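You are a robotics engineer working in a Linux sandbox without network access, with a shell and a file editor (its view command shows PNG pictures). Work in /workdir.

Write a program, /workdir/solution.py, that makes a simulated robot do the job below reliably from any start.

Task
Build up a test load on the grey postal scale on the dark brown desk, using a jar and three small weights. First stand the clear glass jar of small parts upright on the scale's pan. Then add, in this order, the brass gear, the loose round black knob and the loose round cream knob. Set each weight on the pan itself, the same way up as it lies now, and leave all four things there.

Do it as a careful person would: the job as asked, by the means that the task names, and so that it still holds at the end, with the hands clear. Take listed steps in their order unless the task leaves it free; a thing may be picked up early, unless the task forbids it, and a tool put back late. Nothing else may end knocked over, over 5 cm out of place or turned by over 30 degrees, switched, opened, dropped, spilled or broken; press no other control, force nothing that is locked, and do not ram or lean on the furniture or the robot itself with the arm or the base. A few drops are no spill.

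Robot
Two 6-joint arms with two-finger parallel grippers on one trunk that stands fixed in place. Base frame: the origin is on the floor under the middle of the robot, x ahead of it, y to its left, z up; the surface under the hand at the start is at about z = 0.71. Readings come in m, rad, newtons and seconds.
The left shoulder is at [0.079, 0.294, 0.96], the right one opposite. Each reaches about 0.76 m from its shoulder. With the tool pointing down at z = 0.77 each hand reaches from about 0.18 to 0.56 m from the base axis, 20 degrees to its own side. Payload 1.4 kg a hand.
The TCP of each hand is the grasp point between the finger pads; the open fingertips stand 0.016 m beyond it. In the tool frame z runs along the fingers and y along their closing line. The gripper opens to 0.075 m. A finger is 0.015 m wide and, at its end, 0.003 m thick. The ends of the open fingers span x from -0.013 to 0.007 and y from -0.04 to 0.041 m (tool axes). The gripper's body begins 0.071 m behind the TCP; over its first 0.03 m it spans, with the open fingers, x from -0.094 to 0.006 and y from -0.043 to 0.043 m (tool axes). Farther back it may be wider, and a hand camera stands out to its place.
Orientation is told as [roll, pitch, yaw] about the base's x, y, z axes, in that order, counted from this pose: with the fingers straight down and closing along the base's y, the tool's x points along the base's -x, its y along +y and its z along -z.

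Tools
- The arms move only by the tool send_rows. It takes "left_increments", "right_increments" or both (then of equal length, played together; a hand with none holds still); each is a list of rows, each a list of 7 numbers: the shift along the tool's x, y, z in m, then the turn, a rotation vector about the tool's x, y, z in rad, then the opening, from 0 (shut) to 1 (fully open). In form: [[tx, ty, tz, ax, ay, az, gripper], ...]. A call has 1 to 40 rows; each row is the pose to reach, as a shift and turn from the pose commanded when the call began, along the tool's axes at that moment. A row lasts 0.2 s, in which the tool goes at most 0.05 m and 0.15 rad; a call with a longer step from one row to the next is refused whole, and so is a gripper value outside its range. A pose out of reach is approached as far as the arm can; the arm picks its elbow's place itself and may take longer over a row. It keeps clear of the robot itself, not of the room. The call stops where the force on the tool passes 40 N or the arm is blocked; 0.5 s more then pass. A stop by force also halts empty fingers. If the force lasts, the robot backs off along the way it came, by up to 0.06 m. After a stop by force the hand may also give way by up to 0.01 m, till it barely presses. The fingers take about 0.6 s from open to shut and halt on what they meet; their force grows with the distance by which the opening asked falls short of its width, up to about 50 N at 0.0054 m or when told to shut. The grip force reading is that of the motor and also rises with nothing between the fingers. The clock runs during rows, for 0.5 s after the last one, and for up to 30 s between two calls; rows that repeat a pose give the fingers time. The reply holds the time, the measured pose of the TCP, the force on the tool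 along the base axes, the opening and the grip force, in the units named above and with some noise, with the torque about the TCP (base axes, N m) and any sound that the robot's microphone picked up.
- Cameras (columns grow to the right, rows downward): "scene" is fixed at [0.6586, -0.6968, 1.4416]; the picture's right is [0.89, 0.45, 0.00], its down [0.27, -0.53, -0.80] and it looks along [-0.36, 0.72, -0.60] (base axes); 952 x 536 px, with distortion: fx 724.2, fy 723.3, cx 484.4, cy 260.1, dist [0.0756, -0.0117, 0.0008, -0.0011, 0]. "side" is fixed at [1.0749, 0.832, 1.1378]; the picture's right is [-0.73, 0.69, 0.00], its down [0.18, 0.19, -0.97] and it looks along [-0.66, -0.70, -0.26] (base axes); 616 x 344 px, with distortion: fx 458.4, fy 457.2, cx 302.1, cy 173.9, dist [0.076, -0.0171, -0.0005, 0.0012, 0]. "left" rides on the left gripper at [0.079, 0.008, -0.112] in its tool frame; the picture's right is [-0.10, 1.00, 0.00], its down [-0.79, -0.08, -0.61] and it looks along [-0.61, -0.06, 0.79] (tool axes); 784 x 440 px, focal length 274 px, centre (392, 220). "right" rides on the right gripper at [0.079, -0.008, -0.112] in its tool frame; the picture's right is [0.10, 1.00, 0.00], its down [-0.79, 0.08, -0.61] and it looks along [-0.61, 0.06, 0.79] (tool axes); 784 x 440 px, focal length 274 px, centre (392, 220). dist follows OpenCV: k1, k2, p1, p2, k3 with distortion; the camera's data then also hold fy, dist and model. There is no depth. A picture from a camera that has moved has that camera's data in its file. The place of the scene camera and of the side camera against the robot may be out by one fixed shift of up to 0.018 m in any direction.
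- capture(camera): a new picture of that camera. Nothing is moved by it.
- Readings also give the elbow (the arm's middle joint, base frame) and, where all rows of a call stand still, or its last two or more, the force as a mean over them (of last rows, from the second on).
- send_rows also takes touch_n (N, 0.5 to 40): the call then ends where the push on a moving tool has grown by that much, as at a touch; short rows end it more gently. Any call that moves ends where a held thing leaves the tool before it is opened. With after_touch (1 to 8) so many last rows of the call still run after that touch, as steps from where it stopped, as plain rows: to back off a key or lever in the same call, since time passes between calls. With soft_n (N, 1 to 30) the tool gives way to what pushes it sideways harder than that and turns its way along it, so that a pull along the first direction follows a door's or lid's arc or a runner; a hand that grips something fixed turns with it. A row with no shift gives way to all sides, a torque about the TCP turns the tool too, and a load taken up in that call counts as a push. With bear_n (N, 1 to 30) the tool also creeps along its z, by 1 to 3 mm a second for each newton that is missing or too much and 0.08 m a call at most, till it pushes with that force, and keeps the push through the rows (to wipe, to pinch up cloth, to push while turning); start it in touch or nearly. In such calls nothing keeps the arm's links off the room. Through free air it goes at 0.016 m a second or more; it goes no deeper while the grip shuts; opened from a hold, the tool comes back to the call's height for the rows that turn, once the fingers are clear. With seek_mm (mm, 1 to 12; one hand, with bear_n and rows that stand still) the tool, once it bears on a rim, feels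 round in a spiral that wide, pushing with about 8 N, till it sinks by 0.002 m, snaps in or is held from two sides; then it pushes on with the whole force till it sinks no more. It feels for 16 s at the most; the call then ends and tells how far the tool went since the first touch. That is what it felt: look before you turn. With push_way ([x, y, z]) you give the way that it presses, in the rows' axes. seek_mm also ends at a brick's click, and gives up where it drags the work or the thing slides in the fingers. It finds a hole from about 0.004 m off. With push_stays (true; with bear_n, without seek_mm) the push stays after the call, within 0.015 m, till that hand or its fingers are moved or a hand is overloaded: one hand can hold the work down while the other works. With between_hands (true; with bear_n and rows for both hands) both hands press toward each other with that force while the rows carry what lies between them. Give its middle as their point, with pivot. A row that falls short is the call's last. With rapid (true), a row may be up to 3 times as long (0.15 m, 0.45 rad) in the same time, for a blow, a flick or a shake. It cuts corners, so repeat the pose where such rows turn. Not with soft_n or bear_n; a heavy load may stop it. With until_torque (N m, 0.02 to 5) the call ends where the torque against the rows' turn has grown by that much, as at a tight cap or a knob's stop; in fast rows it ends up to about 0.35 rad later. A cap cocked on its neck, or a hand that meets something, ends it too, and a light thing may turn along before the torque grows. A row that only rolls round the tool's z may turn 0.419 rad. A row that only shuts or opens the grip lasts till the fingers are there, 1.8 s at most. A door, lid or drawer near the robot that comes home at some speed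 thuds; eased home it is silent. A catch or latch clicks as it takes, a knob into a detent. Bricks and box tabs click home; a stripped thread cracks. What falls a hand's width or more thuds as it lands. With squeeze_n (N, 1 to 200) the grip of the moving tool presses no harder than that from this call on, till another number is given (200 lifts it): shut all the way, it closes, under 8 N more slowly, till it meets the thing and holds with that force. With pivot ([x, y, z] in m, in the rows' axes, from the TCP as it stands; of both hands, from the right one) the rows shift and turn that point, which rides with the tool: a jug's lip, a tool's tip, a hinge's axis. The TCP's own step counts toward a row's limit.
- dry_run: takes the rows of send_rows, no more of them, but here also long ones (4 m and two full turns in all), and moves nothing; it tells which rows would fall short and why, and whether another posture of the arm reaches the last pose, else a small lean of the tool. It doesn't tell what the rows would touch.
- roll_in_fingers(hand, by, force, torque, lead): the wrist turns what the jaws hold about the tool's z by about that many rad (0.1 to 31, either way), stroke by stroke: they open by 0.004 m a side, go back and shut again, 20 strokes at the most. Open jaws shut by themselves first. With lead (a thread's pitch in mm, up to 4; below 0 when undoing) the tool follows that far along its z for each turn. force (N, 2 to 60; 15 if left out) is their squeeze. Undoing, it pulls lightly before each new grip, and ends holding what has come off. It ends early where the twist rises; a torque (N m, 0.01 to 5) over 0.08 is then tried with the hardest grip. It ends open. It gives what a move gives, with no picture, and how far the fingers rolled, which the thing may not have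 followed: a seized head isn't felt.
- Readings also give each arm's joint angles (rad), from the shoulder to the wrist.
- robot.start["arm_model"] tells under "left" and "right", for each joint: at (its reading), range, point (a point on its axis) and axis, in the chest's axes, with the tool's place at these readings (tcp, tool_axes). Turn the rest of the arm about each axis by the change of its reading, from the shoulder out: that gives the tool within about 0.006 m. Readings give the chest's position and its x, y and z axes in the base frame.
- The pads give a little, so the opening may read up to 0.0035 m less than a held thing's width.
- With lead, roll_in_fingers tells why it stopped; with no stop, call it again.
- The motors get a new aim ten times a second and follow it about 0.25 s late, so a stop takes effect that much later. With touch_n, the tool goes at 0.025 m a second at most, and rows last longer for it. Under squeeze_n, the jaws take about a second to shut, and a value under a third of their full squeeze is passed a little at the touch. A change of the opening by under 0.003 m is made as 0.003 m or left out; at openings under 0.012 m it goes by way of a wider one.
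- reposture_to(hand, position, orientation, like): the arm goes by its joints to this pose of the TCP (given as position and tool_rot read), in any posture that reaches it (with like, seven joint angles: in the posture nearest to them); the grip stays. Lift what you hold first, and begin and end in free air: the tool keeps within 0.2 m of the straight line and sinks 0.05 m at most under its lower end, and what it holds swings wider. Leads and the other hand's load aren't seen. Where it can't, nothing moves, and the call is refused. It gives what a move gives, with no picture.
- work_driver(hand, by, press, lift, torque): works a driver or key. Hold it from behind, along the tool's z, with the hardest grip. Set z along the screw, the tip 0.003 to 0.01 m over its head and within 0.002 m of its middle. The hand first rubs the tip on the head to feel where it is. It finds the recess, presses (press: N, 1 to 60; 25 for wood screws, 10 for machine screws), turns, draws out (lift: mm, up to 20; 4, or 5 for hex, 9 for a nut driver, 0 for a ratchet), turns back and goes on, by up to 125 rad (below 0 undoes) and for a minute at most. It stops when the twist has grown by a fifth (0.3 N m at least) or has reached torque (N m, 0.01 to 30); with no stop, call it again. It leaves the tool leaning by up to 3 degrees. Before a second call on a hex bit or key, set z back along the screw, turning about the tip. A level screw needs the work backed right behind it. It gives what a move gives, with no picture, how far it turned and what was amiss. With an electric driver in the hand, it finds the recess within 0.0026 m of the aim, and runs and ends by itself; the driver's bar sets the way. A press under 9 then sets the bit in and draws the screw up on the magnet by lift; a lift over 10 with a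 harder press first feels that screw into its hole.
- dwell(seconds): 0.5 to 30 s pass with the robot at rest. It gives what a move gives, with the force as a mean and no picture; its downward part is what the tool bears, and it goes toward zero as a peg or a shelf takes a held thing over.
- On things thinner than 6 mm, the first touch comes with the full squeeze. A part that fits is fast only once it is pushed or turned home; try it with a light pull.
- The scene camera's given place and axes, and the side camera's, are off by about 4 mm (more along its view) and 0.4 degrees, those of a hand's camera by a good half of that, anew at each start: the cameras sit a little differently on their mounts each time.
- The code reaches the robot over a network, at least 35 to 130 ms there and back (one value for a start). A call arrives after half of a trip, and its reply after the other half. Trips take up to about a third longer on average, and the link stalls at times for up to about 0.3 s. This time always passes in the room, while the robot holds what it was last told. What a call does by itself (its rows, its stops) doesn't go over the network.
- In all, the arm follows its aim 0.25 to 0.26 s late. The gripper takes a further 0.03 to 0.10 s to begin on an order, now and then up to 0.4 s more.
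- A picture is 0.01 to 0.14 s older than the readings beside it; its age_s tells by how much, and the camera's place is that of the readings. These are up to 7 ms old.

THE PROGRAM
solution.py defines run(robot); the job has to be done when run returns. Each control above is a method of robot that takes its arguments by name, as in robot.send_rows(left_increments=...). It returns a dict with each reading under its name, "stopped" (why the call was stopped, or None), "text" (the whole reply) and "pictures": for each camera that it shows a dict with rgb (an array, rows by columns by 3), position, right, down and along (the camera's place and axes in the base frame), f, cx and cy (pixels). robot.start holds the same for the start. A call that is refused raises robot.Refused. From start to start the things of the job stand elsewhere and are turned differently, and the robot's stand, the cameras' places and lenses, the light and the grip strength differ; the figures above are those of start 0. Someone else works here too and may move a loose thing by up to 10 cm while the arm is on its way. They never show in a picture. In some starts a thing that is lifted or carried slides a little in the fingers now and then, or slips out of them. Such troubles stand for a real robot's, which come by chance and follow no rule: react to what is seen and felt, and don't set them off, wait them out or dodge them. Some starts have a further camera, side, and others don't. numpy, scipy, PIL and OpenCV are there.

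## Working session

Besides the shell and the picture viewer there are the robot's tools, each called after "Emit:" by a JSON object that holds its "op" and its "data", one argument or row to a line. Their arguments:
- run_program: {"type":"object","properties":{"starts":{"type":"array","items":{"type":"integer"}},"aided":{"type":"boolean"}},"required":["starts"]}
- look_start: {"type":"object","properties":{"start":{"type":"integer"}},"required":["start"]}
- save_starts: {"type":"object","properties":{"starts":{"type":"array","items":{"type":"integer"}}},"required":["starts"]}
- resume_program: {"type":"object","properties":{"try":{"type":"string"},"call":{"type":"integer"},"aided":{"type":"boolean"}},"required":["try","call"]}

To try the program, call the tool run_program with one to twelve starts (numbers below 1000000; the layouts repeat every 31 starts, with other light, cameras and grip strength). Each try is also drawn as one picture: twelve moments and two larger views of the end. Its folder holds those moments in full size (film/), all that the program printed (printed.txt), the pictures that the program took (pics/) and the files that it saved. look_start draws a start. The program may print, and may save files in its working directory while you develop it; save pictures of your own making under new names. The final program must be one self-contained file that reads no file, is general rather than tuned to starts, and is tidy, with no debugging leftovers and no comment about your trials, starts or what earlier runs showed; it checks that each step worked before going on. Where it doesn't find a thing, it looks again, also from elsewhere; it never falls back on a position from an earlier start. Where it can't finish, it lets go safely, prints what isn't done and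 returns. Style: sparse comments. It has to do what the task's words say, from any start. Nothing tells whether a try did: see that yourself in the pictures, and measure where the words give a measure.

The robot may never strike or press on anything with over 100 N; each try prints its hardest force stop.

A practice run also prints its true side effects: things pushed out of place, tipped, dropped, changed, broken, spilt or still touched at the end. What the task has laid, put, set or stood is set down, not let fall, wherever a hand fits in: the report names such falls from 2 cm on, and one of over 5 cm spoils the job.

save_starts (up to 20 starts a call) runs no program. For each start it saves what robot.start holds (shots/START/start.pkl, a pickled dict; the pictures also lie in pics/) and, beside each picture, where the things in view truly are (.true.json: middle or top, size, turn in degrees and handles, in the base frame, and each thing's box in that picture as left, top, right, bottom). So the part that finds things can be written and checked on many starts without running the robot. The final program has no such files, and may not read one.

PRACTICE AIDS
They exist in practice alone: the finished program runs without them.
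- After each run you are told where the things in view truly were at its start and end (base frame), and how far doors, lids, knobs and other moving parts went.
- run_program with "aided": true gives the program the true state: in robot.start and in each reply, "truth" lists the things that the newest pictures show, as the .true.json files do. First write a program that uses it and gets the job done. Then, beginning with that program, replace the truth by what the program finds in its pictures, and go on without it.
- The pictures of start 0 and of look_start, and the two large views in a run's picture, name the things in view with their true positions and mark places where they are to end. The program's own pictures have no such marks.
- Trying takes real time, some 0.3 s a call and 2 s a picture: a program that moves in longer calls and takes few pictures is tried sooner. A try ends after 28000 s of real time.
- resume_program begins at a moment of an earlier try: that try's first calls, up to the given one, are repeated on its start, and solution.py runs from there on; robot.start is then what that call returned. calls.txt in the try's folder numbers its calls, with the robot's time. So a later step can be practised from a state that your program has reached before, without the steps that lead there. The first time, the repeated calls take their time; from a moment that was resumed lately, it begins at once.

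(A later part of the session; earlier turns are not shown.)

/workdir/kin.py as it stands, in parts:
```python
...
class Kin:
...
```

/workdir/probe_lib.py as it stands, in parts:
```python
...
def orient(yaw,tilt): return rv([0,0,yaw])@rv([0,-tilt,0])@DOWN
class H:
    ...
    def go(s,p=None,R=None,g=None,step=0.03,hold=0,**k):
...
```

```bash
cd /workdir; ls runs/002_start0 runs/002_start0/pics; grep -E "^(right t|\[|dict)" runs/002_start0/printed.txt | cut -c1-900; grep -o "dict_keys.*" runs/002_start0/printed.txt | tail -1; head -5 runs/002_start0/calls.txt | cut -c1-200
cat > m.py <<'E'
import sys,cv2,numpy as np
n=int(sys.argv[1]);W=int(sys.argv[2]);ims=[]
for f in sys.argv[3:]:
    im=cv2.resize(cv2.imread(f),(W,W*9//16),interpolation=cv2.INTER_AREA);cv2.putText(im,f[-40:],(5,15),0,0.45,(0,255,255),1);ims.append(im)
while len(ims)%n: ims.append(ims[0]*0)
cv2.imwrite('v/a.jpg',np.vstack([np.hstack(ims[i:i+n]) for i in range(0,len(ims),n)]))
E
python3 m.py 3 660 $(ls runs/002_start0/pics/*.png | grep -v 000_)
```

```text
runs/002_start0:
calls.txt
film
film.png
pics
printed.txt
shots.pkl
solution.py

runs/002_start0/pics:
000_left.json
000_left.png
000_right.json
000_right.png
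000_scene.json
000_scene.png
000_side.json
000_side.png
002_right.json
002_right.png
006_right.json
006_right.png
007_scene.json
007_scene.png
008_side.json
008_side.png
010_right.json
010_right.png
036_right.json
036_right.png
037_scene.json
037_scene.png
038_side.json
038_side.png
042_right.json
042_right.png
043_scene.json
043_scene.png
['Refused', 'start']
right t3.2 cmd [ 0.329 -0.087  0.85 ] err mm [-3.9 -2.2  1. ] deg [-0.19  0.28  0.23] F [-4.0, -4.1, -0.5] w 0.075 0.1 None [] 3.8s
dict_keys(['stopped', 'text', 'clock', 'left_position', 'left_tool_rot', 'left_force', 'left_wrist_torque', 'left_gripper_width', 'left_grasp_force', 'left_joint angles', 'left_elbow', 'right_position', 'right_tool_rot', 'right_force', 'right_wrist_torque', 'right_gripper_width', 'right_grasp_force', 'right_joint angles', 'right_elbow', "right joints allow a turn about the tool's z of", 'chest position', 'chest axes', 'truth', 'pictures'])
[{'name': 'parts jar', 'centre': [0.522, -0.062, 0.76], 'size': [0.056, 0.056, 0.1], 'yaw': 162.0, 'tilt': 0, 'foot_top_z': [0.71, 0.81]}, {'name': 'postal scale pan', 'top': [0.53, 0.122, 0.751], 'size': [0.17, 0.15], 'yaw': 0.0}, {'name': 'brass gear', 'centre': [0.379, 0.118, 0.719], 'size': [0.044, 0.044, 0.018], 'yaw': 26.0, 'tilt': 0, 'foot_top_z': [0.71, 0.728]}, {'name': 'spare knob', 'centre': [0.346, 0.195, 0.721], 'size': [0.034, 0.034, 0.022], 'yaw': 71.0, 'tilt': 0, 'foot_top_z': [0.71, 0.732]}, {'name': 'spare knob', 'centre': [0.329, -0.087, 0.721], 'size': [0.034, 0.034, 0.022], 'yaw': -105.0, 'tilt': 0, 'foot_top_z': [0.71, 0.732]}, {'name': 'wire spool', 'centre': [0.55, -0.223, 0.735], 'size': [0.052, 0.052, 0.05], 'yaw': 0.0, 'tilt': 0, 'foot_top_z': [0.71, 0.76]}, {'name': 'postal scale', 'centre': [0.53, 0.1, 0.73], 'size': [0.18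, 0.205, 0.041], 'yaw': 0.0, 'tilt': 
right t4.9 cmd [ 0.329 -0.087  0.85 ] err mm [-3.6 -1.9  0.9] deg [-0.16  0.24  0.34] F [-2.5, -3.5, -0.6] w 0.075 0.0 None [] 1.6s
right t5.9 cmd [ 0.329 -0.087  0.79 ] err mm [1.2 3.9 2.5] deg [ 0.3  -0.35  0.25] F [0.1, -0.6, 1.8] w 0.075 0.1 None [] 1.2s
right t7.3 cmd [ 0.329 -0.087  0.77 ] err mm [1.6 3.4 2.6] deg [ 0.31 -0.27  0.16] F [-1.0, -1.5, 1.9] w 0.075 0.1 None [] 1.2s
right t9.2 cmd [ 0.38 -0.2   0.79] err mm [-3.9 -2.1 -4.4] deg [-0.69  0.64 -0.26] F [-0.8, 2.0, -3.8] w 0.075 0.1 None [] 2.0s
right t10.0 cmd [ 0.382 -0.2    0.79 ] err mm [-2.2 -0.9 -2.3] deg [-0.53  0.12 -0.33] F [-1.8, -0.8, -1.1] w 0.075 0.1 None [] 1.0s
right t10.8 cmd [ 0.384 -0.2    0.79 ] err mm [-0.5 -0.2 -0.2] deg [-0.44 -0.3  -0.22] F [-2.3, 0.9, -0.1] w 0.075 0.1 None [] 1.0s
right t11.7 cmd [ 0.386 -0.2    0.79 ] err mm [-1.  -0.1  0.7] deg [-0.34 -0.44 -0.22] F [-4.6, -0.8, 0.2] w 0.075 0.1 None [] 1.0s
right t12.6 cmd [ 0.388 -0.2    0.79 ] err mm [0.3 0.4 1.1] deg [-0.36 -0.59 -0.27] F [-3.5, 0.6, 0.9] w 0.075 0.0 None [] 1.4s
right t13.5 cmd [ 0.388 -0.198  0.79 ] err mm [-0.4 -0.1  0.2] deg [-0.34 -0.44  0.01] F [1.3, -0.2, -1.6] w 0.075 0.0 None [] 1.0s
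right t14.3 cmd [ 0.388 -0.196  0.79 ] err mm [-0.7 -2.1  0.2] deg [-0.4  -0.35  0.01] F [-2.3, -0.8, -0.2] w 0.075 0.1 None [] 1.0s
right t15.2 cmd [ 0.388 -0.194  0.79 ] err mm [-0.5 -2.8  0.6] deg [-0.29 -0.41  0.03] F [-0.3, -0.8, -1.2] w 0.075 0.0 None [] 1.0s
right t16.1 cmd [ 0.388 -0.192  0.79 ] err mm [-0.7 -2.3  1. ] deg [-0.21 -0.35  0.07] F [-2.6, -1.5, 0.9] w 0.075 0.1 None [] 1.2s
right t17.0 cmd [ 0.388 -0.192  0.792] err mm [-1.7 -2.  -1.1] deg [-0.22 -0.15  0.12] F [-0.7, -0.4, -0.7] w 0.075 0.1 None [] 1.0s
right t17.8 cmd [ 0.388 -0.192  0.794] err mm [-2.6 -2.2 -2.9] deg [-0.37  0.16  0.03] F [-1.0, -1.3, -0.4] w 0.075 0.2 None [] 1.3s
right t18.7 cmd [ 0.388 -0.192  0.796] err mm [-3.1 -2.4 -4.4] deg [-0.38  0.37  0.07] F [-0.1, -1.6, -1.6] w 0.075 0.0 None [] 1.0s
right t19.6 cmd [ 0.388 -0.192  0.798] err mm [-3.6 -2.4 -5.6] deg [-0.44  0.46  0.07] F [-0.1, -1.4, -1.9] w 0.075 0.1 None [] 0.9s
right t20.4 cmd [ 0.388 -0.192  0.796] err mm [-3.6 -2.6 -3.7] deg [-0.44  0.46  0.07] F [-0.4, -0.8, -1.0] w 0.075 0.0 None [] 0.9s
right t21.3 cmd [ 0.388 -0.192  0.794] err mm [-2.6 -2.  -1.5] deg [-0.37  0.16  0.03] F [-1.1, -1.3, 0.5] w 0.075 0.0 None [] 0.9s
right t22.1 cmd [ 0.388 -0.192  0.792] err mm [-1.5 -1.4  0.7] deg [-0.24 -0.02  0.03] F [-1.5, -1.3, 1.4] w 0.075 0.0 None [] 1.0s
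right t23.0 cmd [ 0.388 -0.192  0.79 ] err mm [-0.8 -1.5  1.2] deg [-0.22 -0.15  0.  ] F [-1.4, -1.7, 2.4] w 0.075 0.2 None [] 1.3s
right t23.9 cmd [ 0.388 -0.192  0.788] err mm [-0.4 -1.4  3.3] deg [-0.19 -0.2   0.  ] F [-0.7, -1.3, 2.1] w 0.075 0.1 None [] 1.0s
right t24.7 cmd [ 0.388 -0.192  0.786] err mm [ 1.9 -0.6  3.4] deg [-0.11 -0.49  0.07] F [-0.3, -3.0, 1.3] w 0.075 0.0 None [] 1.6s
right t25.8 cmd [ 0.38 -0.2   0.75] err mm [0.6 1.9 3.7] deg [-0.12 -0.57 -0.07] F [0.6, 0.7, 2.3] w 0.075 0.0 None [] 1.2s
right t28.3 cmd [ 0.38 -0.2   0.7 ] err mm [ 2.   0.7 21.5] deg [-0.1  -0.69 -0.2 ] F [1.4, 0.5, 1.0] w 0.075 0.1 stopped in row 9 (right hand): the force on the tool changed by as much as was asked; the commanded pose now lies on the row's line, as far along as the tool got [] 2.9s
right t30.3 cmd [ 0.38 -0.2   0.7 ] err mm [ 2.   0.4 21.5] deg [ 0.04 -0.53 -0.17] F [0.4, 0.9, 0.8] w 0.075 0.1 None [] 1.9s
right t31.4 cmd [ 0.38 -0.2   0.75] err mm [-5.2 -2.2 15.6] deg [-0.27  0.58 -0.13] F [2.1, 0.9, -4.1] w 0.075 0.1 None [] 1.3s
right t33.2 cmd [ 0.38 -0.2   0.75] err mm [-5.2 -2.2 16.6] deg [-0.36  0.72 -0.24] F [0.0, -0.2, -2.0] w 0.0 38.6 None [] 2.0s
dict_keys(['stopped', 'text', 'taken', 'truth', 'pictures'])
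1 3.2 s send_rows
2 3.4 s capture
3 4.9 s send_rows
4 5.9 s send_rows
5 6.1 s capture
```

View /workdir/v/a.jpg

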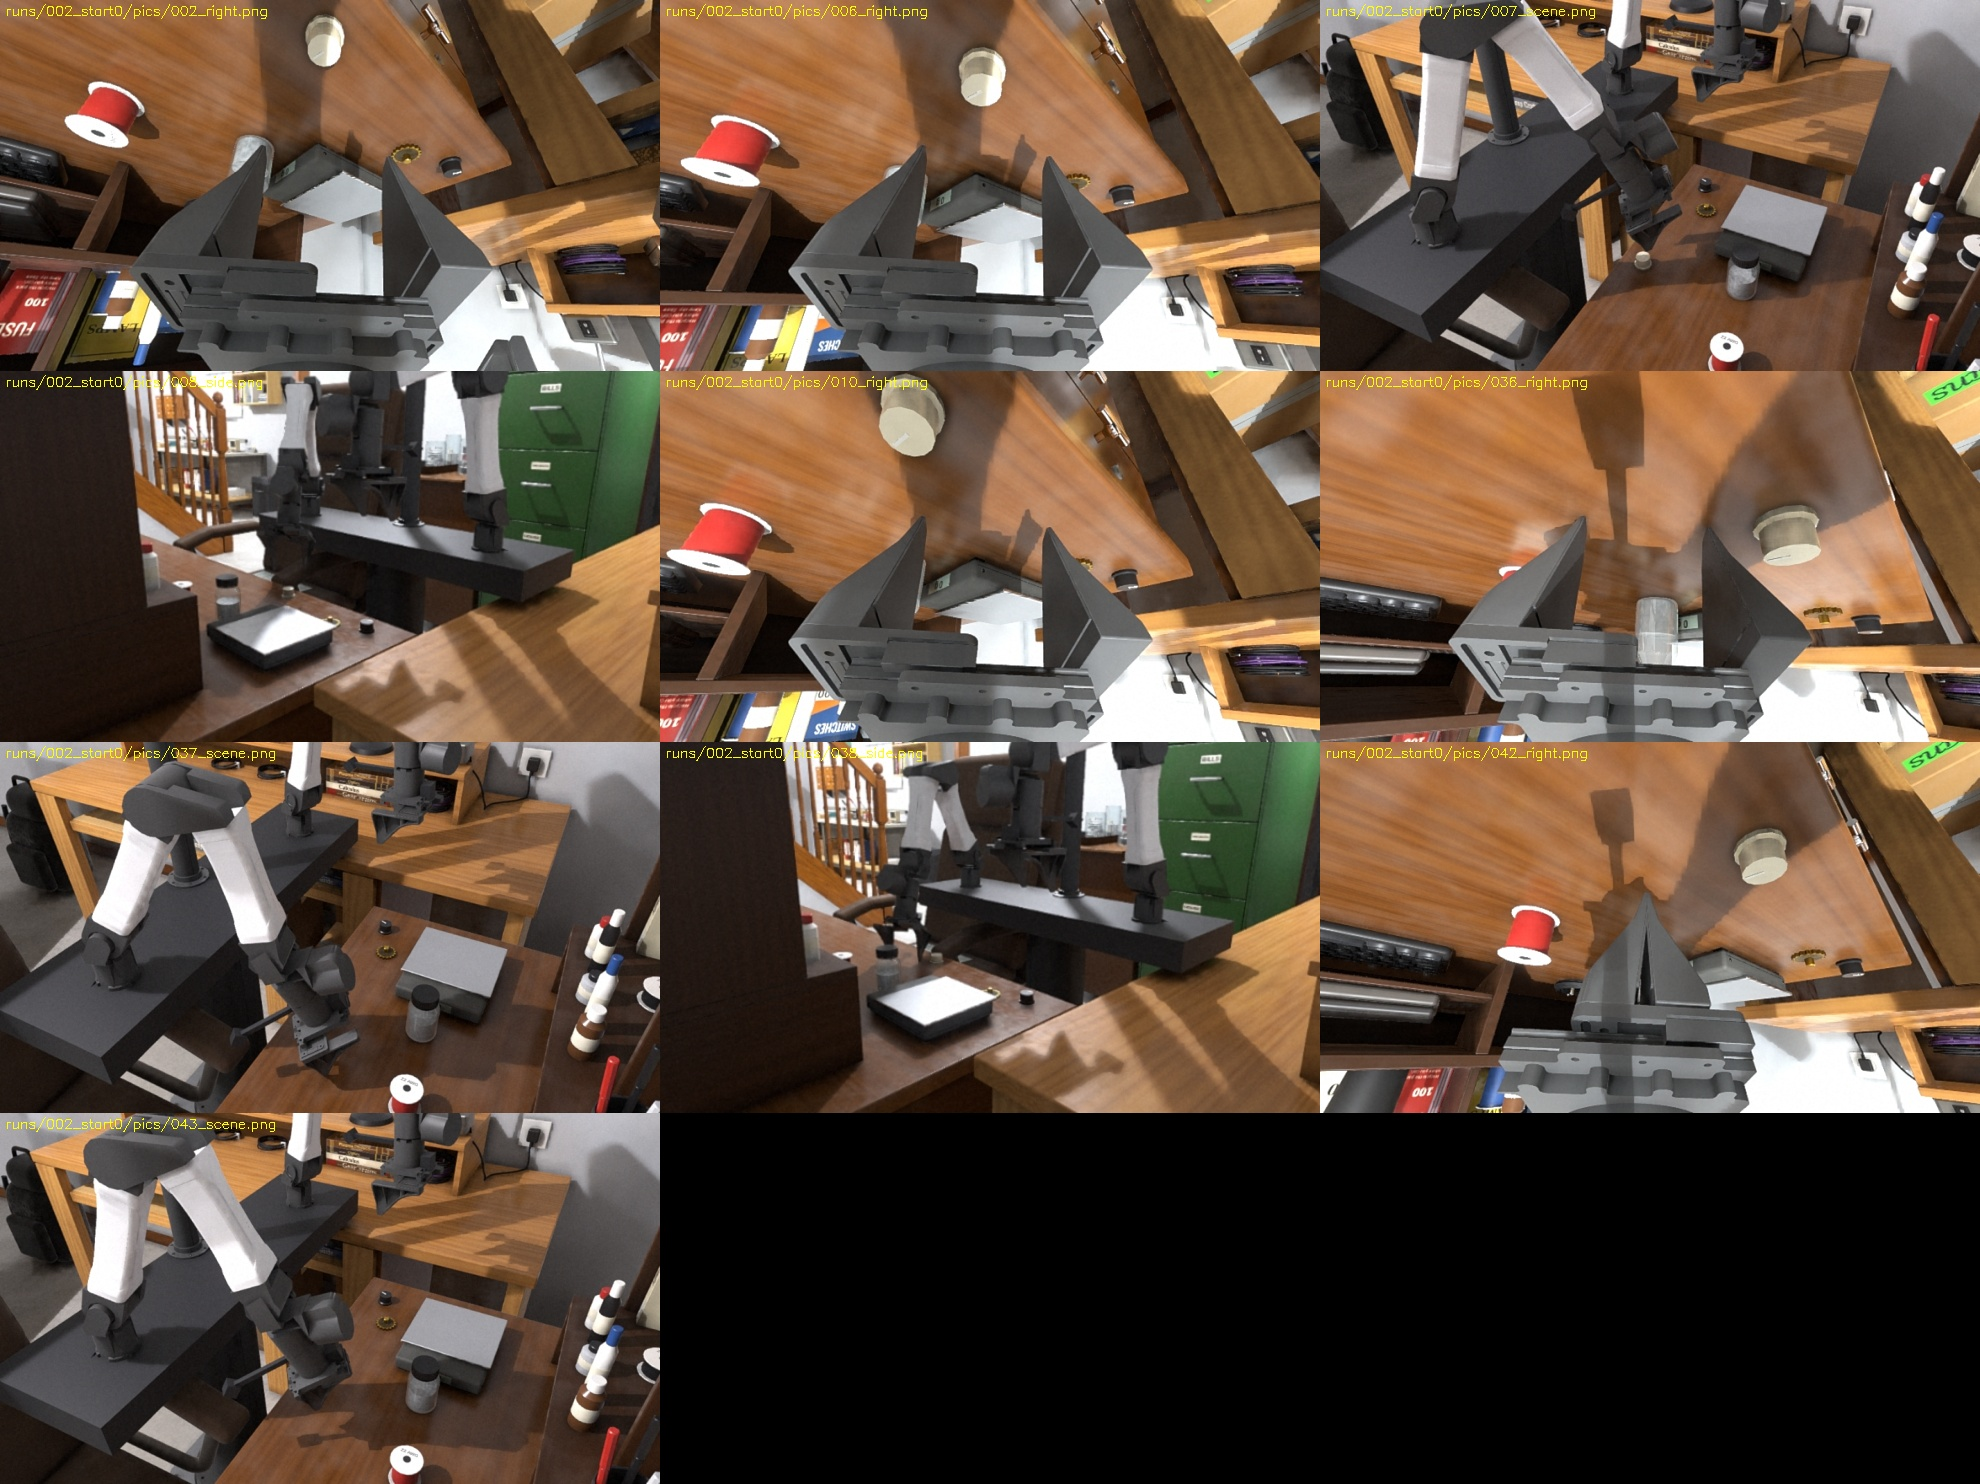

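```bash
cd /workdir; cat probe_lib.py > solution.py; cat >> solution.py <<'E'
def run(robot):
    shots=[]
    h=H(robot,'right');l=H(robot,'left')
    def cap(c):
        o=robot.capture(camera=c);shots.append((c,o['pictures'][c],dict(right=(h.p,h.R,h.g),left=(l.p,l.R,l.g)),o.get('truth')));return o
    h.go([0.36,-0.16,0.88],orient(0,0))
    l.go([0.39,0.09,0.98],orient(-np.pi/2,1.1))
    cap('left');cap('scene')
    h.go(g=0.4,hold=3);cap('left');cap('right')
    h.go([0.36,-0.16,0.88],orient(np.pi/2,0));cap('left');cap('scene')
    h.go(g=1,hold=3);cap('left');cap('scene')
    h.go([0.38,-0.3,0.76],orient(0,0.4))
    for i in range(16): h.go(h.cp+[0,0,-0.004],hold=2);print('   z %.4f'%h.p[2],h.o['right_mean force'])
    cap('right')
    for i in range(8): h.go(h.cp+[0,0,0.004],hold=2);print('   z %.4f'%h.p[2],h.o['right_mean force'])
    l.go([0.379,0.118,0.85],orient(-0.5,0.0));cap('left')
    l.go([0.40,0.108,0.78]);cap('left')
    l.go([0.37,0.118,0.77],orient(-0.5,0.6));cap('left')
    l.go([0.34,0.195,0.77],orient(-0.5,0.6));cap('left')
    pickle.dump(shots,open('shots.pkl','wb'))
    print('x'*3000)
E
```

```text
(no output)
```

Emit:
{"op": "run_program", "data": {
  "starts": [0],
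  "aided": true
}}

```text
start 0: the program ran to its end; ended at 57 s after 47 calls; force stops 0; side effects: none; picture: runs/003_start0/film.png
truly, at the start (base frame, m): parts jar middle [0.522, -0.062, 0.76], turned 162.0 degrees; postal scale pan top [0.53, 0.122, 0.751], turned 0.0 degrees; brass gear middle [0.379, 0.118, 0.719], turned 26.0 degrees; spare knob middle [0.346, 0.195, 0.721], turned 71.0 degrees; spare knob middle [0.329, -0.087, 0.721], turned -105.0 degrees; postal scale middle [0.53, 0.1, 0.73], turned 0.0 degrees; desk left writing slide middle [0.534, 0.05, 0.661], slid to 0.0 (shut 0.0, open 0.3); wire spool middle [0.55, -0.223, 0.735], turned 0.0 degrees; bottle of cement middle [0.76, 0.09, 0.912], turned -90.0 degrees
truly, at the end (base frame, m): parts jar middle [0.522, -0.062, 0.76], turned 162.0 degrees; postal scale pan top [0.53, 0.122, 0.751], turned 0.0 degrees; brass gear middle [0.379, 0.118, 0.719], turned 26.0 degrees; spare knob middle [0.346, 0.195, 0.721], turned 71.0 degrees; spare knob middle [0.329, -0.087, 0.721], turned -105.0 degrees; wire spool middle [0.55, -0.223, 0.735], turned 0.0 degrees; postal scale middle [0.53, 0.1, 0.73], turned 0.0 degrees; desk left writing slide middle [0.534, 0.05, 0.661], slid to 0.0 (shut 0.0, open 0.3); desk left top drawer middle [0.504, 0.05, 0.557], slid to 0.0 (shut 0.0, open 0.38); book middle [0.05, 0.5, 0.671], turned 3.0 degrees; book middle [0.05, 0.5, 0.647], turned 0.0 degrees
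truly, parts that move: desk left writing slide slides from 0 (shut) to 300 (open) mm: 0 at the start, 0 to 0 on the way, 0 at the end; desk left top drawer slides from 0 (shut) to 380 (open) mm: 0 at the start, 0 to 0 on the way, 0 at the end
xxxxxxxxxxxxxxxxxxxxxxxxxxxxxxxxxxxxxxxxxxxxxxxxxxxxxxxxxxxxxxxxxxxxxxxxxxxxxxxxxxxxxxxxxxxxxxxxxxxxxxxxxxxxxxxxxxxxxxxxxxxxxxxxxxxxxxxxxxxxxxxxxxxxxxxxxxxxxxxxxxxxxxxxxxxxxxxxxxxxxxxxxxxxxxxxxxxxxxxxxxxxxxxxxxxxxxxxxxxxxxxxxxxxxxxxxxxxxxxxxxxxxxxxxxxxxxxxxxxxxxxxxxxxxxxxxxxxxxxxxxxxxxxxxxxxxxxxxxxxxxxxxxxxxxxxxxxxxxxxxxxxxxxxxxxxxxxxxxxxxxxxxxxxxxxxxxxxxxxxxxxxxxxxxxxxxxxxxxxxxxxxxxxxxxxxxxxxxxxxxxxxxxxxxxxxxxxxxxxxxxxxxxxxxxxxxxxxxxxxxxxxxxxxxxxxxxxxxxxxxxxxxxxxxxxxxxxxxxxxxxxxxxxxxxxxxxxxxxxxxxxxxxxxxxxxxxxxxxxxxxxxxxxxxxxxxxxxxxxxxxxxxxxxxxxxxxxxxxxxxxxxxxxxxxxxxxxxxxxxxxxxxxxxxxxxxxxxxxxxxxxxxxxxxxxxxxxxxxxxxxxxxxxxxxxxxxxxxxxxxxxxxxxxxxxxxxxxxxxxxxxxxxxxxxxxxxxxxxxxxxxxxxxxxxxxxxxxxxxxxxxxxxxxxxxxxxxxxxxxxxxxxxxxxxxxxxxxxxxxxxxxxxxxxxxxxxxxxxxxxxxxxxxxxxxxxxxxxxxxxxxxxxxxxxxxxxxxxxxxxxxxxxxxxxxxxxxxxxxxxxxxxxxxxxxxxxxxxxxxxxxxxxxxxxxxxxxxxxxxxxxxxxxxxxxxxxxxxxxxxxxxxxxxxxxxxxxxxxxxxxxxxxxxxxxxxxxxxxxxxxxxxxxxxxxxxxxxxxxxxxxxxxxxxxxxxxxxxxxxxxxxxxxxxxxxxxxxxxxxxxxxxxxxxxxxxxxxxxxxxxxxxxxxxxxxxxxxxxxxxxxxxxxxxxxxxxxxxxxxxxxxxxxxxxxxxxxxxxxxxxxxxxxxxxxxxxxxxxxxxxxxxxxxxxxxxxxxxxxxxxxxxxxxxxxxxxxxxxxxxxxxxxxxxxxxxxxxxxxxxxxxxxxxxxxxxxxxxxxxxxxxxxxxxxxxxxxxxxxxxxxxxxxxxxxxxxxxxxxxxxxxxxxxxxxxxxxxxxxxxxxxxxxxxxxxxxxxxxxxxxxxxxxxxxxxxxxxxxxxxxxxxxxxxxxxxxxxxxxxxxxxxxxxxxxxxxxxxxxxxxxxxxxxxxxxxxxxxxxxxxxxxxxxxxxxxxxxxxxxxxxxxxxxxxxxxxxxxxxxxxxxxxxxxxxxxxxxxxxxxxxxxxxxxxxxxxxxxxxxxxxxxxxxxxxxxxxxxxxxxxxxxxxxxxxxxxxxxxxxxxxxxxxxxxxxxxxxxxxxxxxxxxxxxxxxxxxxxxxxxxxxxxxxxxxxxxxxxxxxxxxxxxxxxxxxxxxxxxxxxxxxxxxxxxxxxxxxxxxxxxxxxxxxxxxxxxxxxxxxxxxxxxxxxxxxxxxxxxxxxxxxxxxxxxxxxxxxxxxxxxxxxxxxxxxxxxxxxxxxxxxxxxxxxxxxxxxxxxxxxxxxxxxxxxxxxxxxxxxxxxxxxxxxxxxxxxxxxxxxxxxxxxxxxxxxxxxxxxxxxxxxxxxxxxxxxxxxxxxxxxxxxxxxxxxxxxxxxxxxxxxxxxxxxxxxxxxxxxxxxxxxxxxxxxxxxxxxxxxxxxxxxxxxxxxxxxxxxxxxxxxxxxxxxxxxxxxxxxxxxxxxxxxxxxxxxxxxxxxxxxxxxxxxxxxxxxxxxxxxxxxxxxxxxxxxxxxxxxxxxxxxxxxxxxxxxxxxxxxxxxxxxxxxxxxxxxxxxxxxxxxxxxxxxxxxxxxxxxxxxxxxxxxxxxxxxxxxxxxxxxxxxxxxxxxxxxxxxxxxxxxxxxxxxxxxxxxxxxxxxxxxxxxxxxxxxxxxxxxxxxxxxxxxxxxxxxxxxxxxxxxxxxxxxxxxxxxxxxxxxxxxxxxxxxxxxxxxxxxxxxxxxxxxxxxxxxxxxxxxxxxxxxxxxxxxxxxxxxxxxxxxxxxxxxxxxxxxxxxxxxxxxxxxxxxxxxxx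xxxxxxxxxxxxxxxxxxxxxxxxxxxxxxxxxxxxxxxxxxxxxxxxxxxxxxxxxxxxxxxxxxxxxxxxxxxxxxxxxxxxxxxxxxxxxxxxxxxxxxxxxxxxxxxxxxxxxxxxxxxxxxxxxxxxxxxxxxxxxxxxxxxxxxxxxxxxxxxxxxxxxxxxxxxxxxxxxxxxxxxxxxxxxxxxxxxxxxxxxxxxxxxxxxxxxxxxxxxxxxxxxxxxxxxxxxxxxxxxxxxxxxxxxxxxxxxxxxxxxxxxxxxxxxxxxxxxxxxxxxxxxxxxxxxxxxxxxxxxxxxxxxxxxxxxxxxxxxxxxxxxxxxxxxxxxxxxxxxxxxx
```

```bash
cd /workdir; grep -v xxx runs/003_start0/printed.txt | awk '/^   z/{print prev, $0} {prev=$0}' | sed -e 's/.*cmd//; s/F .*s  //' ; cd runs/003_start0/pics; ls *.png | tr '\n' ' '; cd /workdir; python3 m.py 3 660 $(ls runs/003_start0/pics/*.png | grep -v 000_ | head -9)
```

```text
 [ 0.38  -0.3    0.756] err mm [2.6 1.1 2.6] deg [ 0.16 -0.51  0.64]   z 0.7586 [0.81, 0.37, 2.21]
 [ 0.38  -0.3    0.752] err mm [2.8 1.3 3. ] deg [ 0.16 -0.57  0.64]   z 0.7550 [-0.14, 0.32, 2.74]
 [ 0.38  -0.3    0.748] err mm [3.  1.4 2.4] deg [ 0.16 -0.57  0.58]   z 0.7504 [0.11, 0.13, 2.62]
 [ 0.38  -0.3    0.744] err mm [2.3 1.3 2.4] deg [ 0.11 -0.46  0.56]   z 0.7464 [-0.14, -0.01, 2.63]
 [ 0.38 -0.3   0.74] err mm [2.4 1.  3. ] deg [ 0.11 -0.46  0.45]   z 0.7430 [0.29, 0.35, 2.32]
 [ 0.38  -0.3    0.736] err mm [2.6 1.2 3.5] deg [ 0.11 -0.46  0.45]   z 0.7395 [-0.38, 0.16, 2.33]
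 [ 0.38  -0.3    0.732] err mm [1.4 1.  3.1] deg [ 0.11 -0.29  0.45]   z 0.7351 [0.36, 0.51, 2.4]
 [ 0.38  -0.3    0.728] err mm [1.2 1.1 2.9] deg [ 0.11 -0.4   0.45]   z 0.7309 [0.65, 0.53, 2.68]
 [ 0.38  -0.3    0.724] err mm [0.  0.7 1.6] deg [ 0.16 -0.06  0.47]   z 0.7256 [-1.51, 0.73, 1.98]
 [ 0.38 -0.3   0.72] err mm [0.9 0.9 2.8] deg [ 0.11 -0.17  0.45]   z 0.7228 [-0.39, 0.38, 2.06]
 [ 0.38  -0.3    0.716] err mm [1.  0.8 6.1] deg [ 0.11 -0.34  0.45]   z 0.7221 [-2.39, 1.23, 8.85]
 [ 0.38  -0.3    0.712] err mm [1.1 0.6 9.8] deg [ 0.11 -0.4   0.33]   z 0.7218 [-6.19, 1.72, 14.98]
 [ 0.38  -0.3    0.708] err mm [ 1.   0.8 13.7] deg [-0.16 -0.4   0.22]   z 0.7217 [-7.92, 1.77, 20.36]
 [ 0.38  -0.3    0.704] err mm [ 1.1  0.7 17.4] deg [-0.26 -0.4   0.17]   z 0.7214 [-11.02, 2.27, 26.26]
 [ 0.38 -0.3   0.7 ] err mm [ 1.3  1.  20.7] deg [-0.84 -0.4   0.16]   z 0.7207 [-13.72, 3.2, 30.99]
 [ 0.38  -0.3    0.696] err mm [ 0.1  0.8 23.2] deg [-0.79 -0.18  0.12]   z 0.7192 [-13.91, 4.34, 33.91]
 [ 0.38 -0.3   0.7 ] err mm [ 1.3  1.1 20.7] deg [-0.89 -0.41  0.13]   z 0.7207 [-11.96, 3.73, 29.82]
 [ 0.38  -0.3    0.704] err mm [ 1.3  1.1 16.8] deg [-0.89 -0.41  0.13]   z 0.7208 [-10.27, 4.54, 25.71]
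 [ 0.38  -0.3    0.708] err mm [ 1.3  1.2 13. ] deg [-0.89 -0.41  0.13]   z 0.7210 [-7.23, 3.83, 20.05]
 [ 0.38  -0.3    0.712] err mm [1.3 1.3 9.2] deg [-0.79 -0.4   0.18]   z 0.7212 [-5.05, 3.57, 14.36]
 [ 0.38  -0.3    0.716] err mm [1.5 1.1 5.6] deg [-0.79 -0.52  0.18]   z 0.7216 [-3.2, 2.75, 8.96]
 [ 0.38 -0.3   0.72] err mm [1.5 1.2 1.7] deg [-0.79 -0.52  0.18]   z 0.7217 [-0.82, 2.84, 3.79]
 [ 0.38  -0.3    0.724] err mm [ 1.4  1.  -1.9] deg [-0.16 -0.52  0.05]   z 0.7221 [0.51, 1.09, -1.48]
 [ 0.38  -0.3    0.728] err mm [-2.   0.4 -4.1] deg [-0.11  0.4  -0.04]   z 0.7239 [0.76, 1.0, -3.34]
000_left.png 000_right.png 000_scene.png 000_side.png 004_left.png 005_scene.png 007_left.png 008_right.png 011_left.png 012_scene.png 014_left.png 015_scene.png 037_right.png 050_left.png 052_left.png 054_left.png 056_left.png 
```

View /workdir/v/a.jpg

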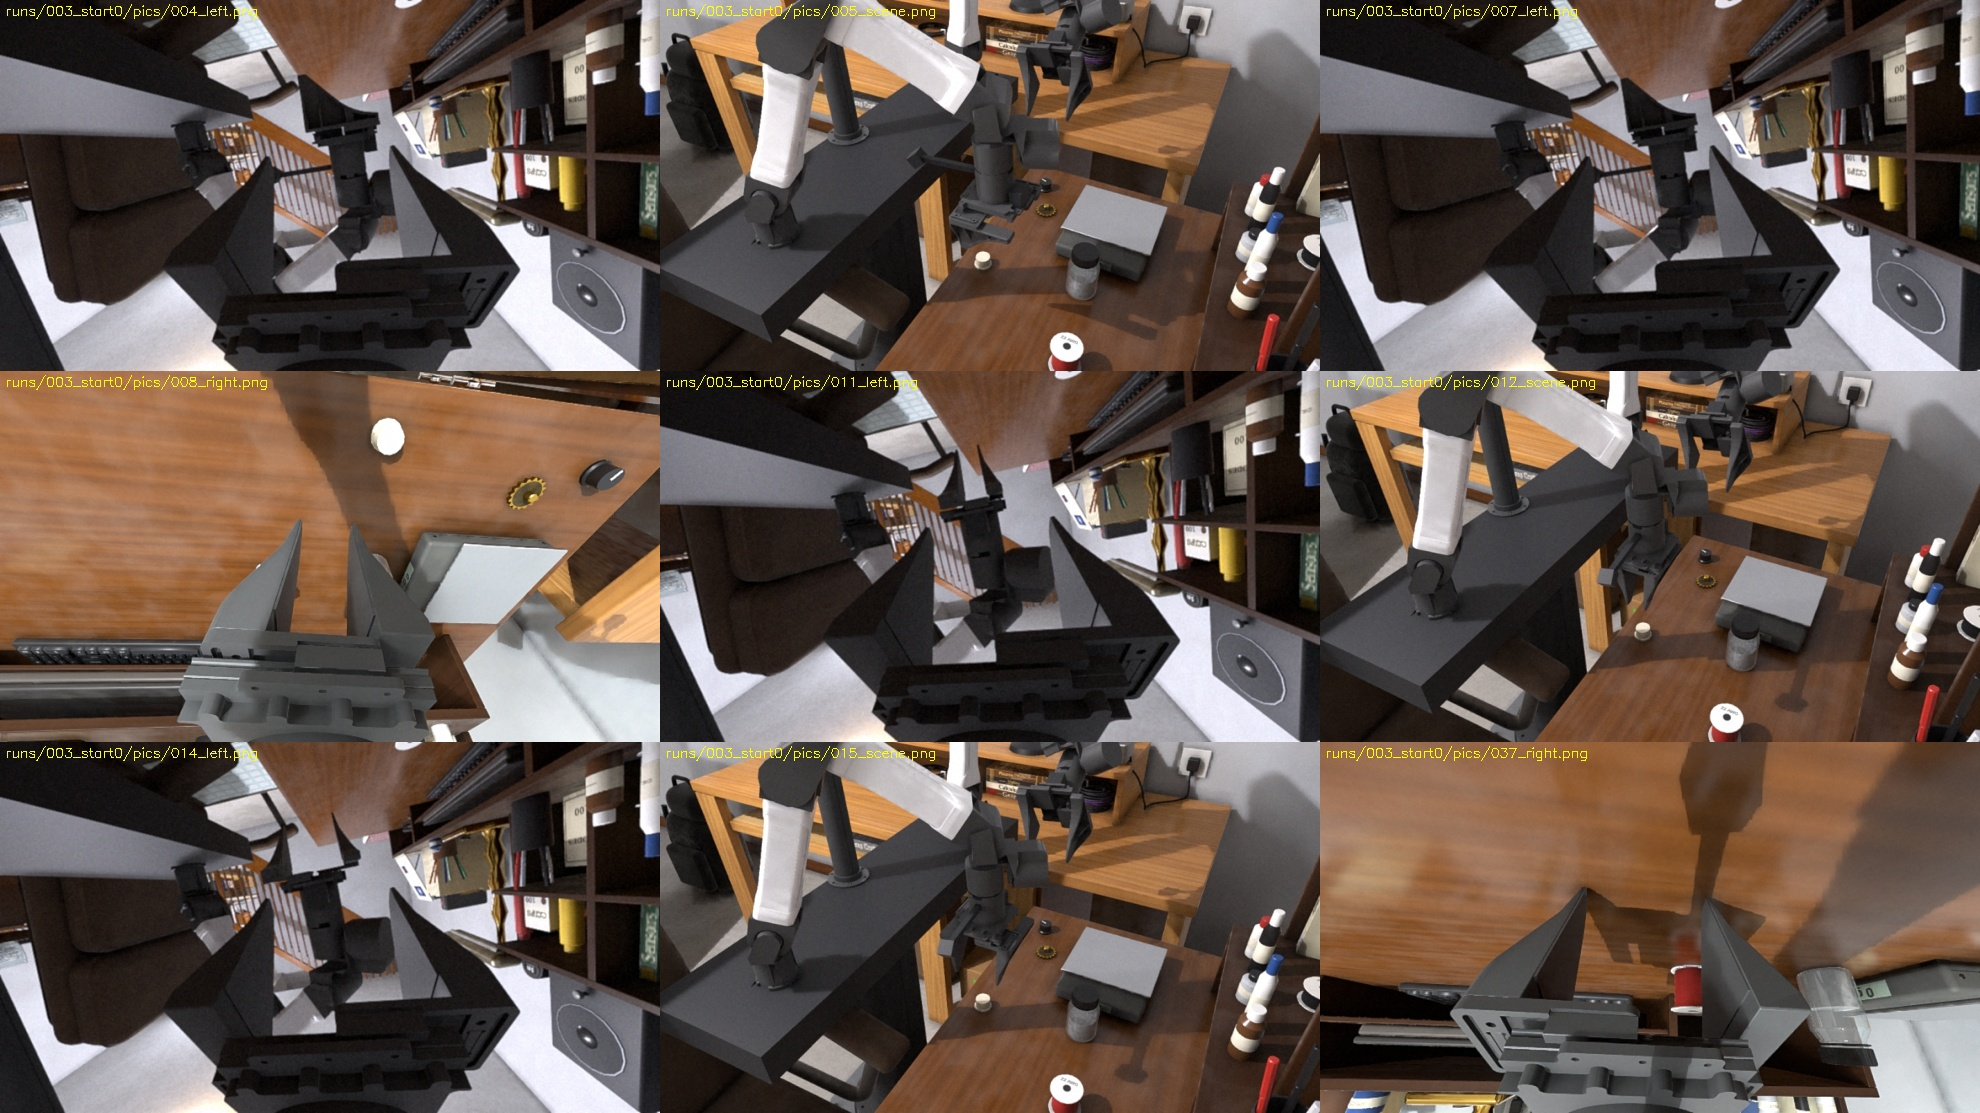

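```bash
cd /workdir; cat > prof.py <<'E'
import pickle,numpy as np,cv2
S=pickle.load(open('runs/003_start0/shots.pkl','rb'))
def proj(p,P):
    R=np.array([p['right'],p['down'],p['along']]).T;q=(P-p['position'])@R
    return q[...,:2]/q[...,2:]*p['f']+[p['cx'],p['cy']]
out=[]
for i,ax in((2,0),(6,1)):
    c,p,st,_=S[i];t,R,g=st['right']
    a,b=np.meshgrid(np.arange(-.15,.15,.0005),np.arange(-.22,.06,.0005))
    L=np.zeros(a.shape+(3,));L[...,ax]=a;L[...,2]=b
    if ax==0:L[...,1]=0.02
    U=proj(p,L@R.T+t).astype(np.float32)
    im=cv2.remap(p['rgb'][:,:,::-1].copy(),U[...,0],U[...,1],cv2.INTER_CUBIC)
    im=(255*(im/255.)**0.5).astype(np.uint8)
    for k in range(0,600,40): im[:,(k+20)%600]=im[:,(k+20)%600]//2+[0,100,0]
    for k in range(0,560,40): im[k]=im[k]//2+[0,100,0]
    cv2.circle(im,(300,440),3,(0,0,255),-1);out.append(im)
top=np.hstack(out)
cl=[S[i][1]['rgb'][:,:,::-1] for i in(-3,-2,-1)]
bot=np.hstack([cv2.resize(c[0:260,270:530],(400,400),interpolation=cv2.INTER_CUBIC) for c in cl])
cv2.imwrite('v/a.jpg',np.vstack([top,bot]))
E
python3 prof.py
```

```text
(no output)
```

View /workdir/v/a.jpg

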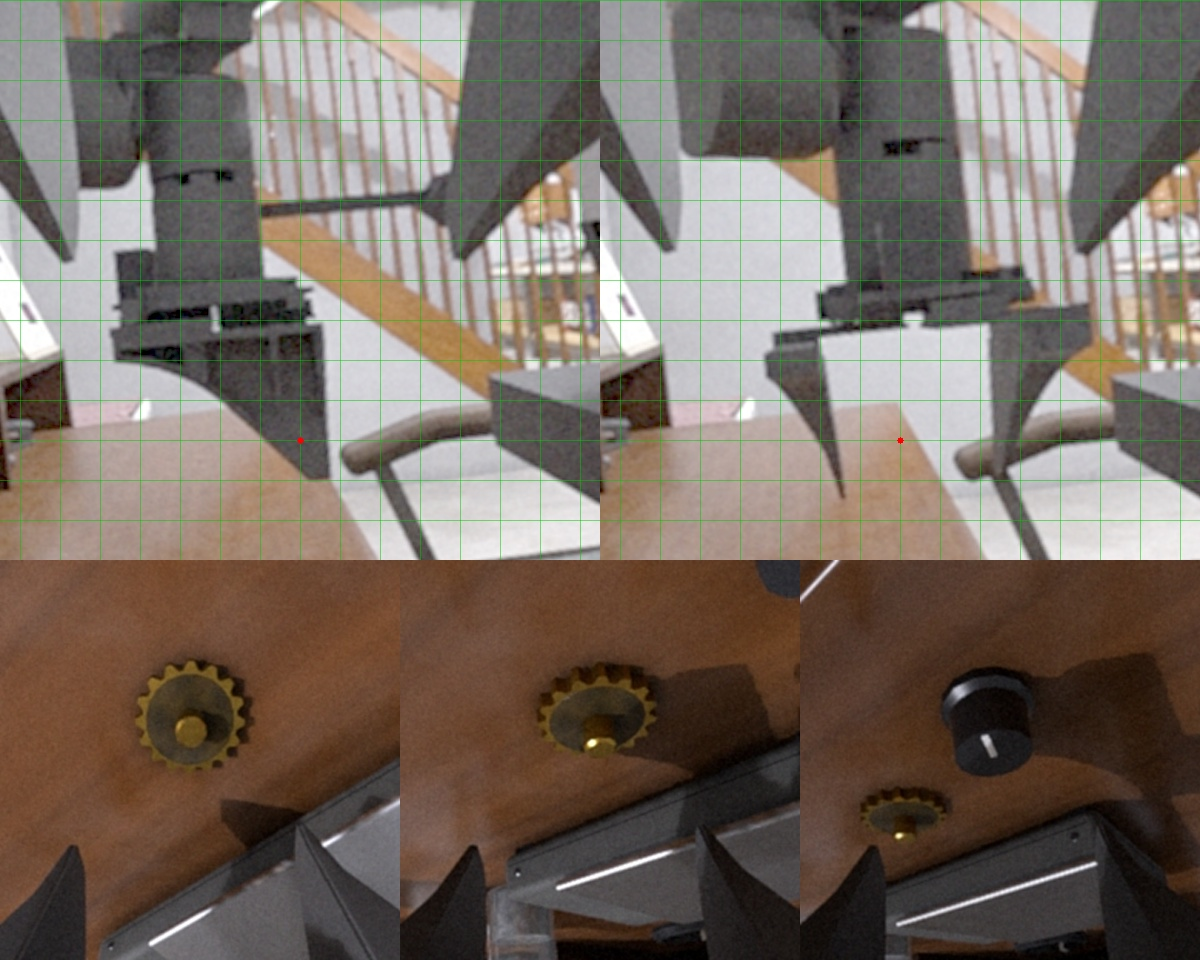

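```bash
cd /workdir; df -h . | tail -1; sed -e 's/^        print(s.s.*$//' probe_lib.py > solution.py; sed -n '/^class Kin/,/^def orient/p' kin.py >> solution.py; cat >> solution.py <<'E'
def run(robot):
    meta=[]
    A={s:H(robot,s) for s in('left','right')};K={s:Kin(robot.start,s) for s in A}
    rng=np.random.default_rng(int(abs(robot.start['left_position'][1])*1e4))
    tr=[robot.start['truth']]
    def cap(c,tag):
        o=robot.capture(camera=c);p=dict(o['pictures'][c]);del p['rgb'];h=A[c]
        meta.append(dict(side=c,tag=tag,pic=p,p=h.p,R=h.R,w=h.o[c+'_gripper_width'],q=h.o[c+'_joint angles'],truth=o.get('truth')))
    SH={'left':np.array([.06,.3]),'right':np.array([.06,-.3])}
    def park(s):
        h=A[s];h.go([h.cp[0],h.cp[1],max(h.cp[2],0.92)],step=0.045);h.go([0.26,SH[s][1],1.0],orient(0,0.35),step=0.045)
    A['right'].go([0.26,-0.40,1.0],orient(0,0.35),g=0.05,hold=2);cap('right','survey')
    A['left'].go([0.26,0.0,1.0],orient(-0.3,0.3),g=0.05,hold=2);cap('left','survey')
    A['left'].go([0.26,0.2,1.0],orient(-0.3,0.35));cap('left','survey')
    A['right'].go([0.26,-0.15,1.0],orient(0.2,0.3));cap('right','survey')
    park('right');park('left')
    T=robot.start['truth'][:5]
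    for t,tag in zip(T,['jar','pan','gear','black','cream']):
        c=np.array(t.get('centre',t.get('top')));top=t['foot_top_z'][1] if 'foot_top_z' in t else c[2]+0.01
        s=min(SH,key=lambda s:np.linalg.norm(c[:2]-SH[s]));h=A[s];d=c[:2]-SH[s]
        tilt=max(rng.uniform(0,0.45),(np.linalg.norm(d)-0.45)/0.22);yaw=np.arctan2(d[1],d[0])*0.8+rng.uniform(-.3,.3)
        R=orient(yaw,tilt);f=np.array([np.cos(yaw),np.sin(yaw),0]);g=1.0 if tag=='jar' else rng.uniform(0.5,0.9)
        c=np.array([c[0],c[1],top])
        h.go([c[0],c[1],max(0.88,top+0.1)],R,g=g,step=0.04);cap(s,tag)
        h.go(c+[0,0,0.07]);cap(s,tag)
        h.go(c+[0,0,0.035]-0.01*f);cap(s,tag)
        park(s)
    pickle.dump(meta,open('meta.pkl','wb'))
E
```

```text
/dev/vda        252G  1.5G   80G   2% /
```

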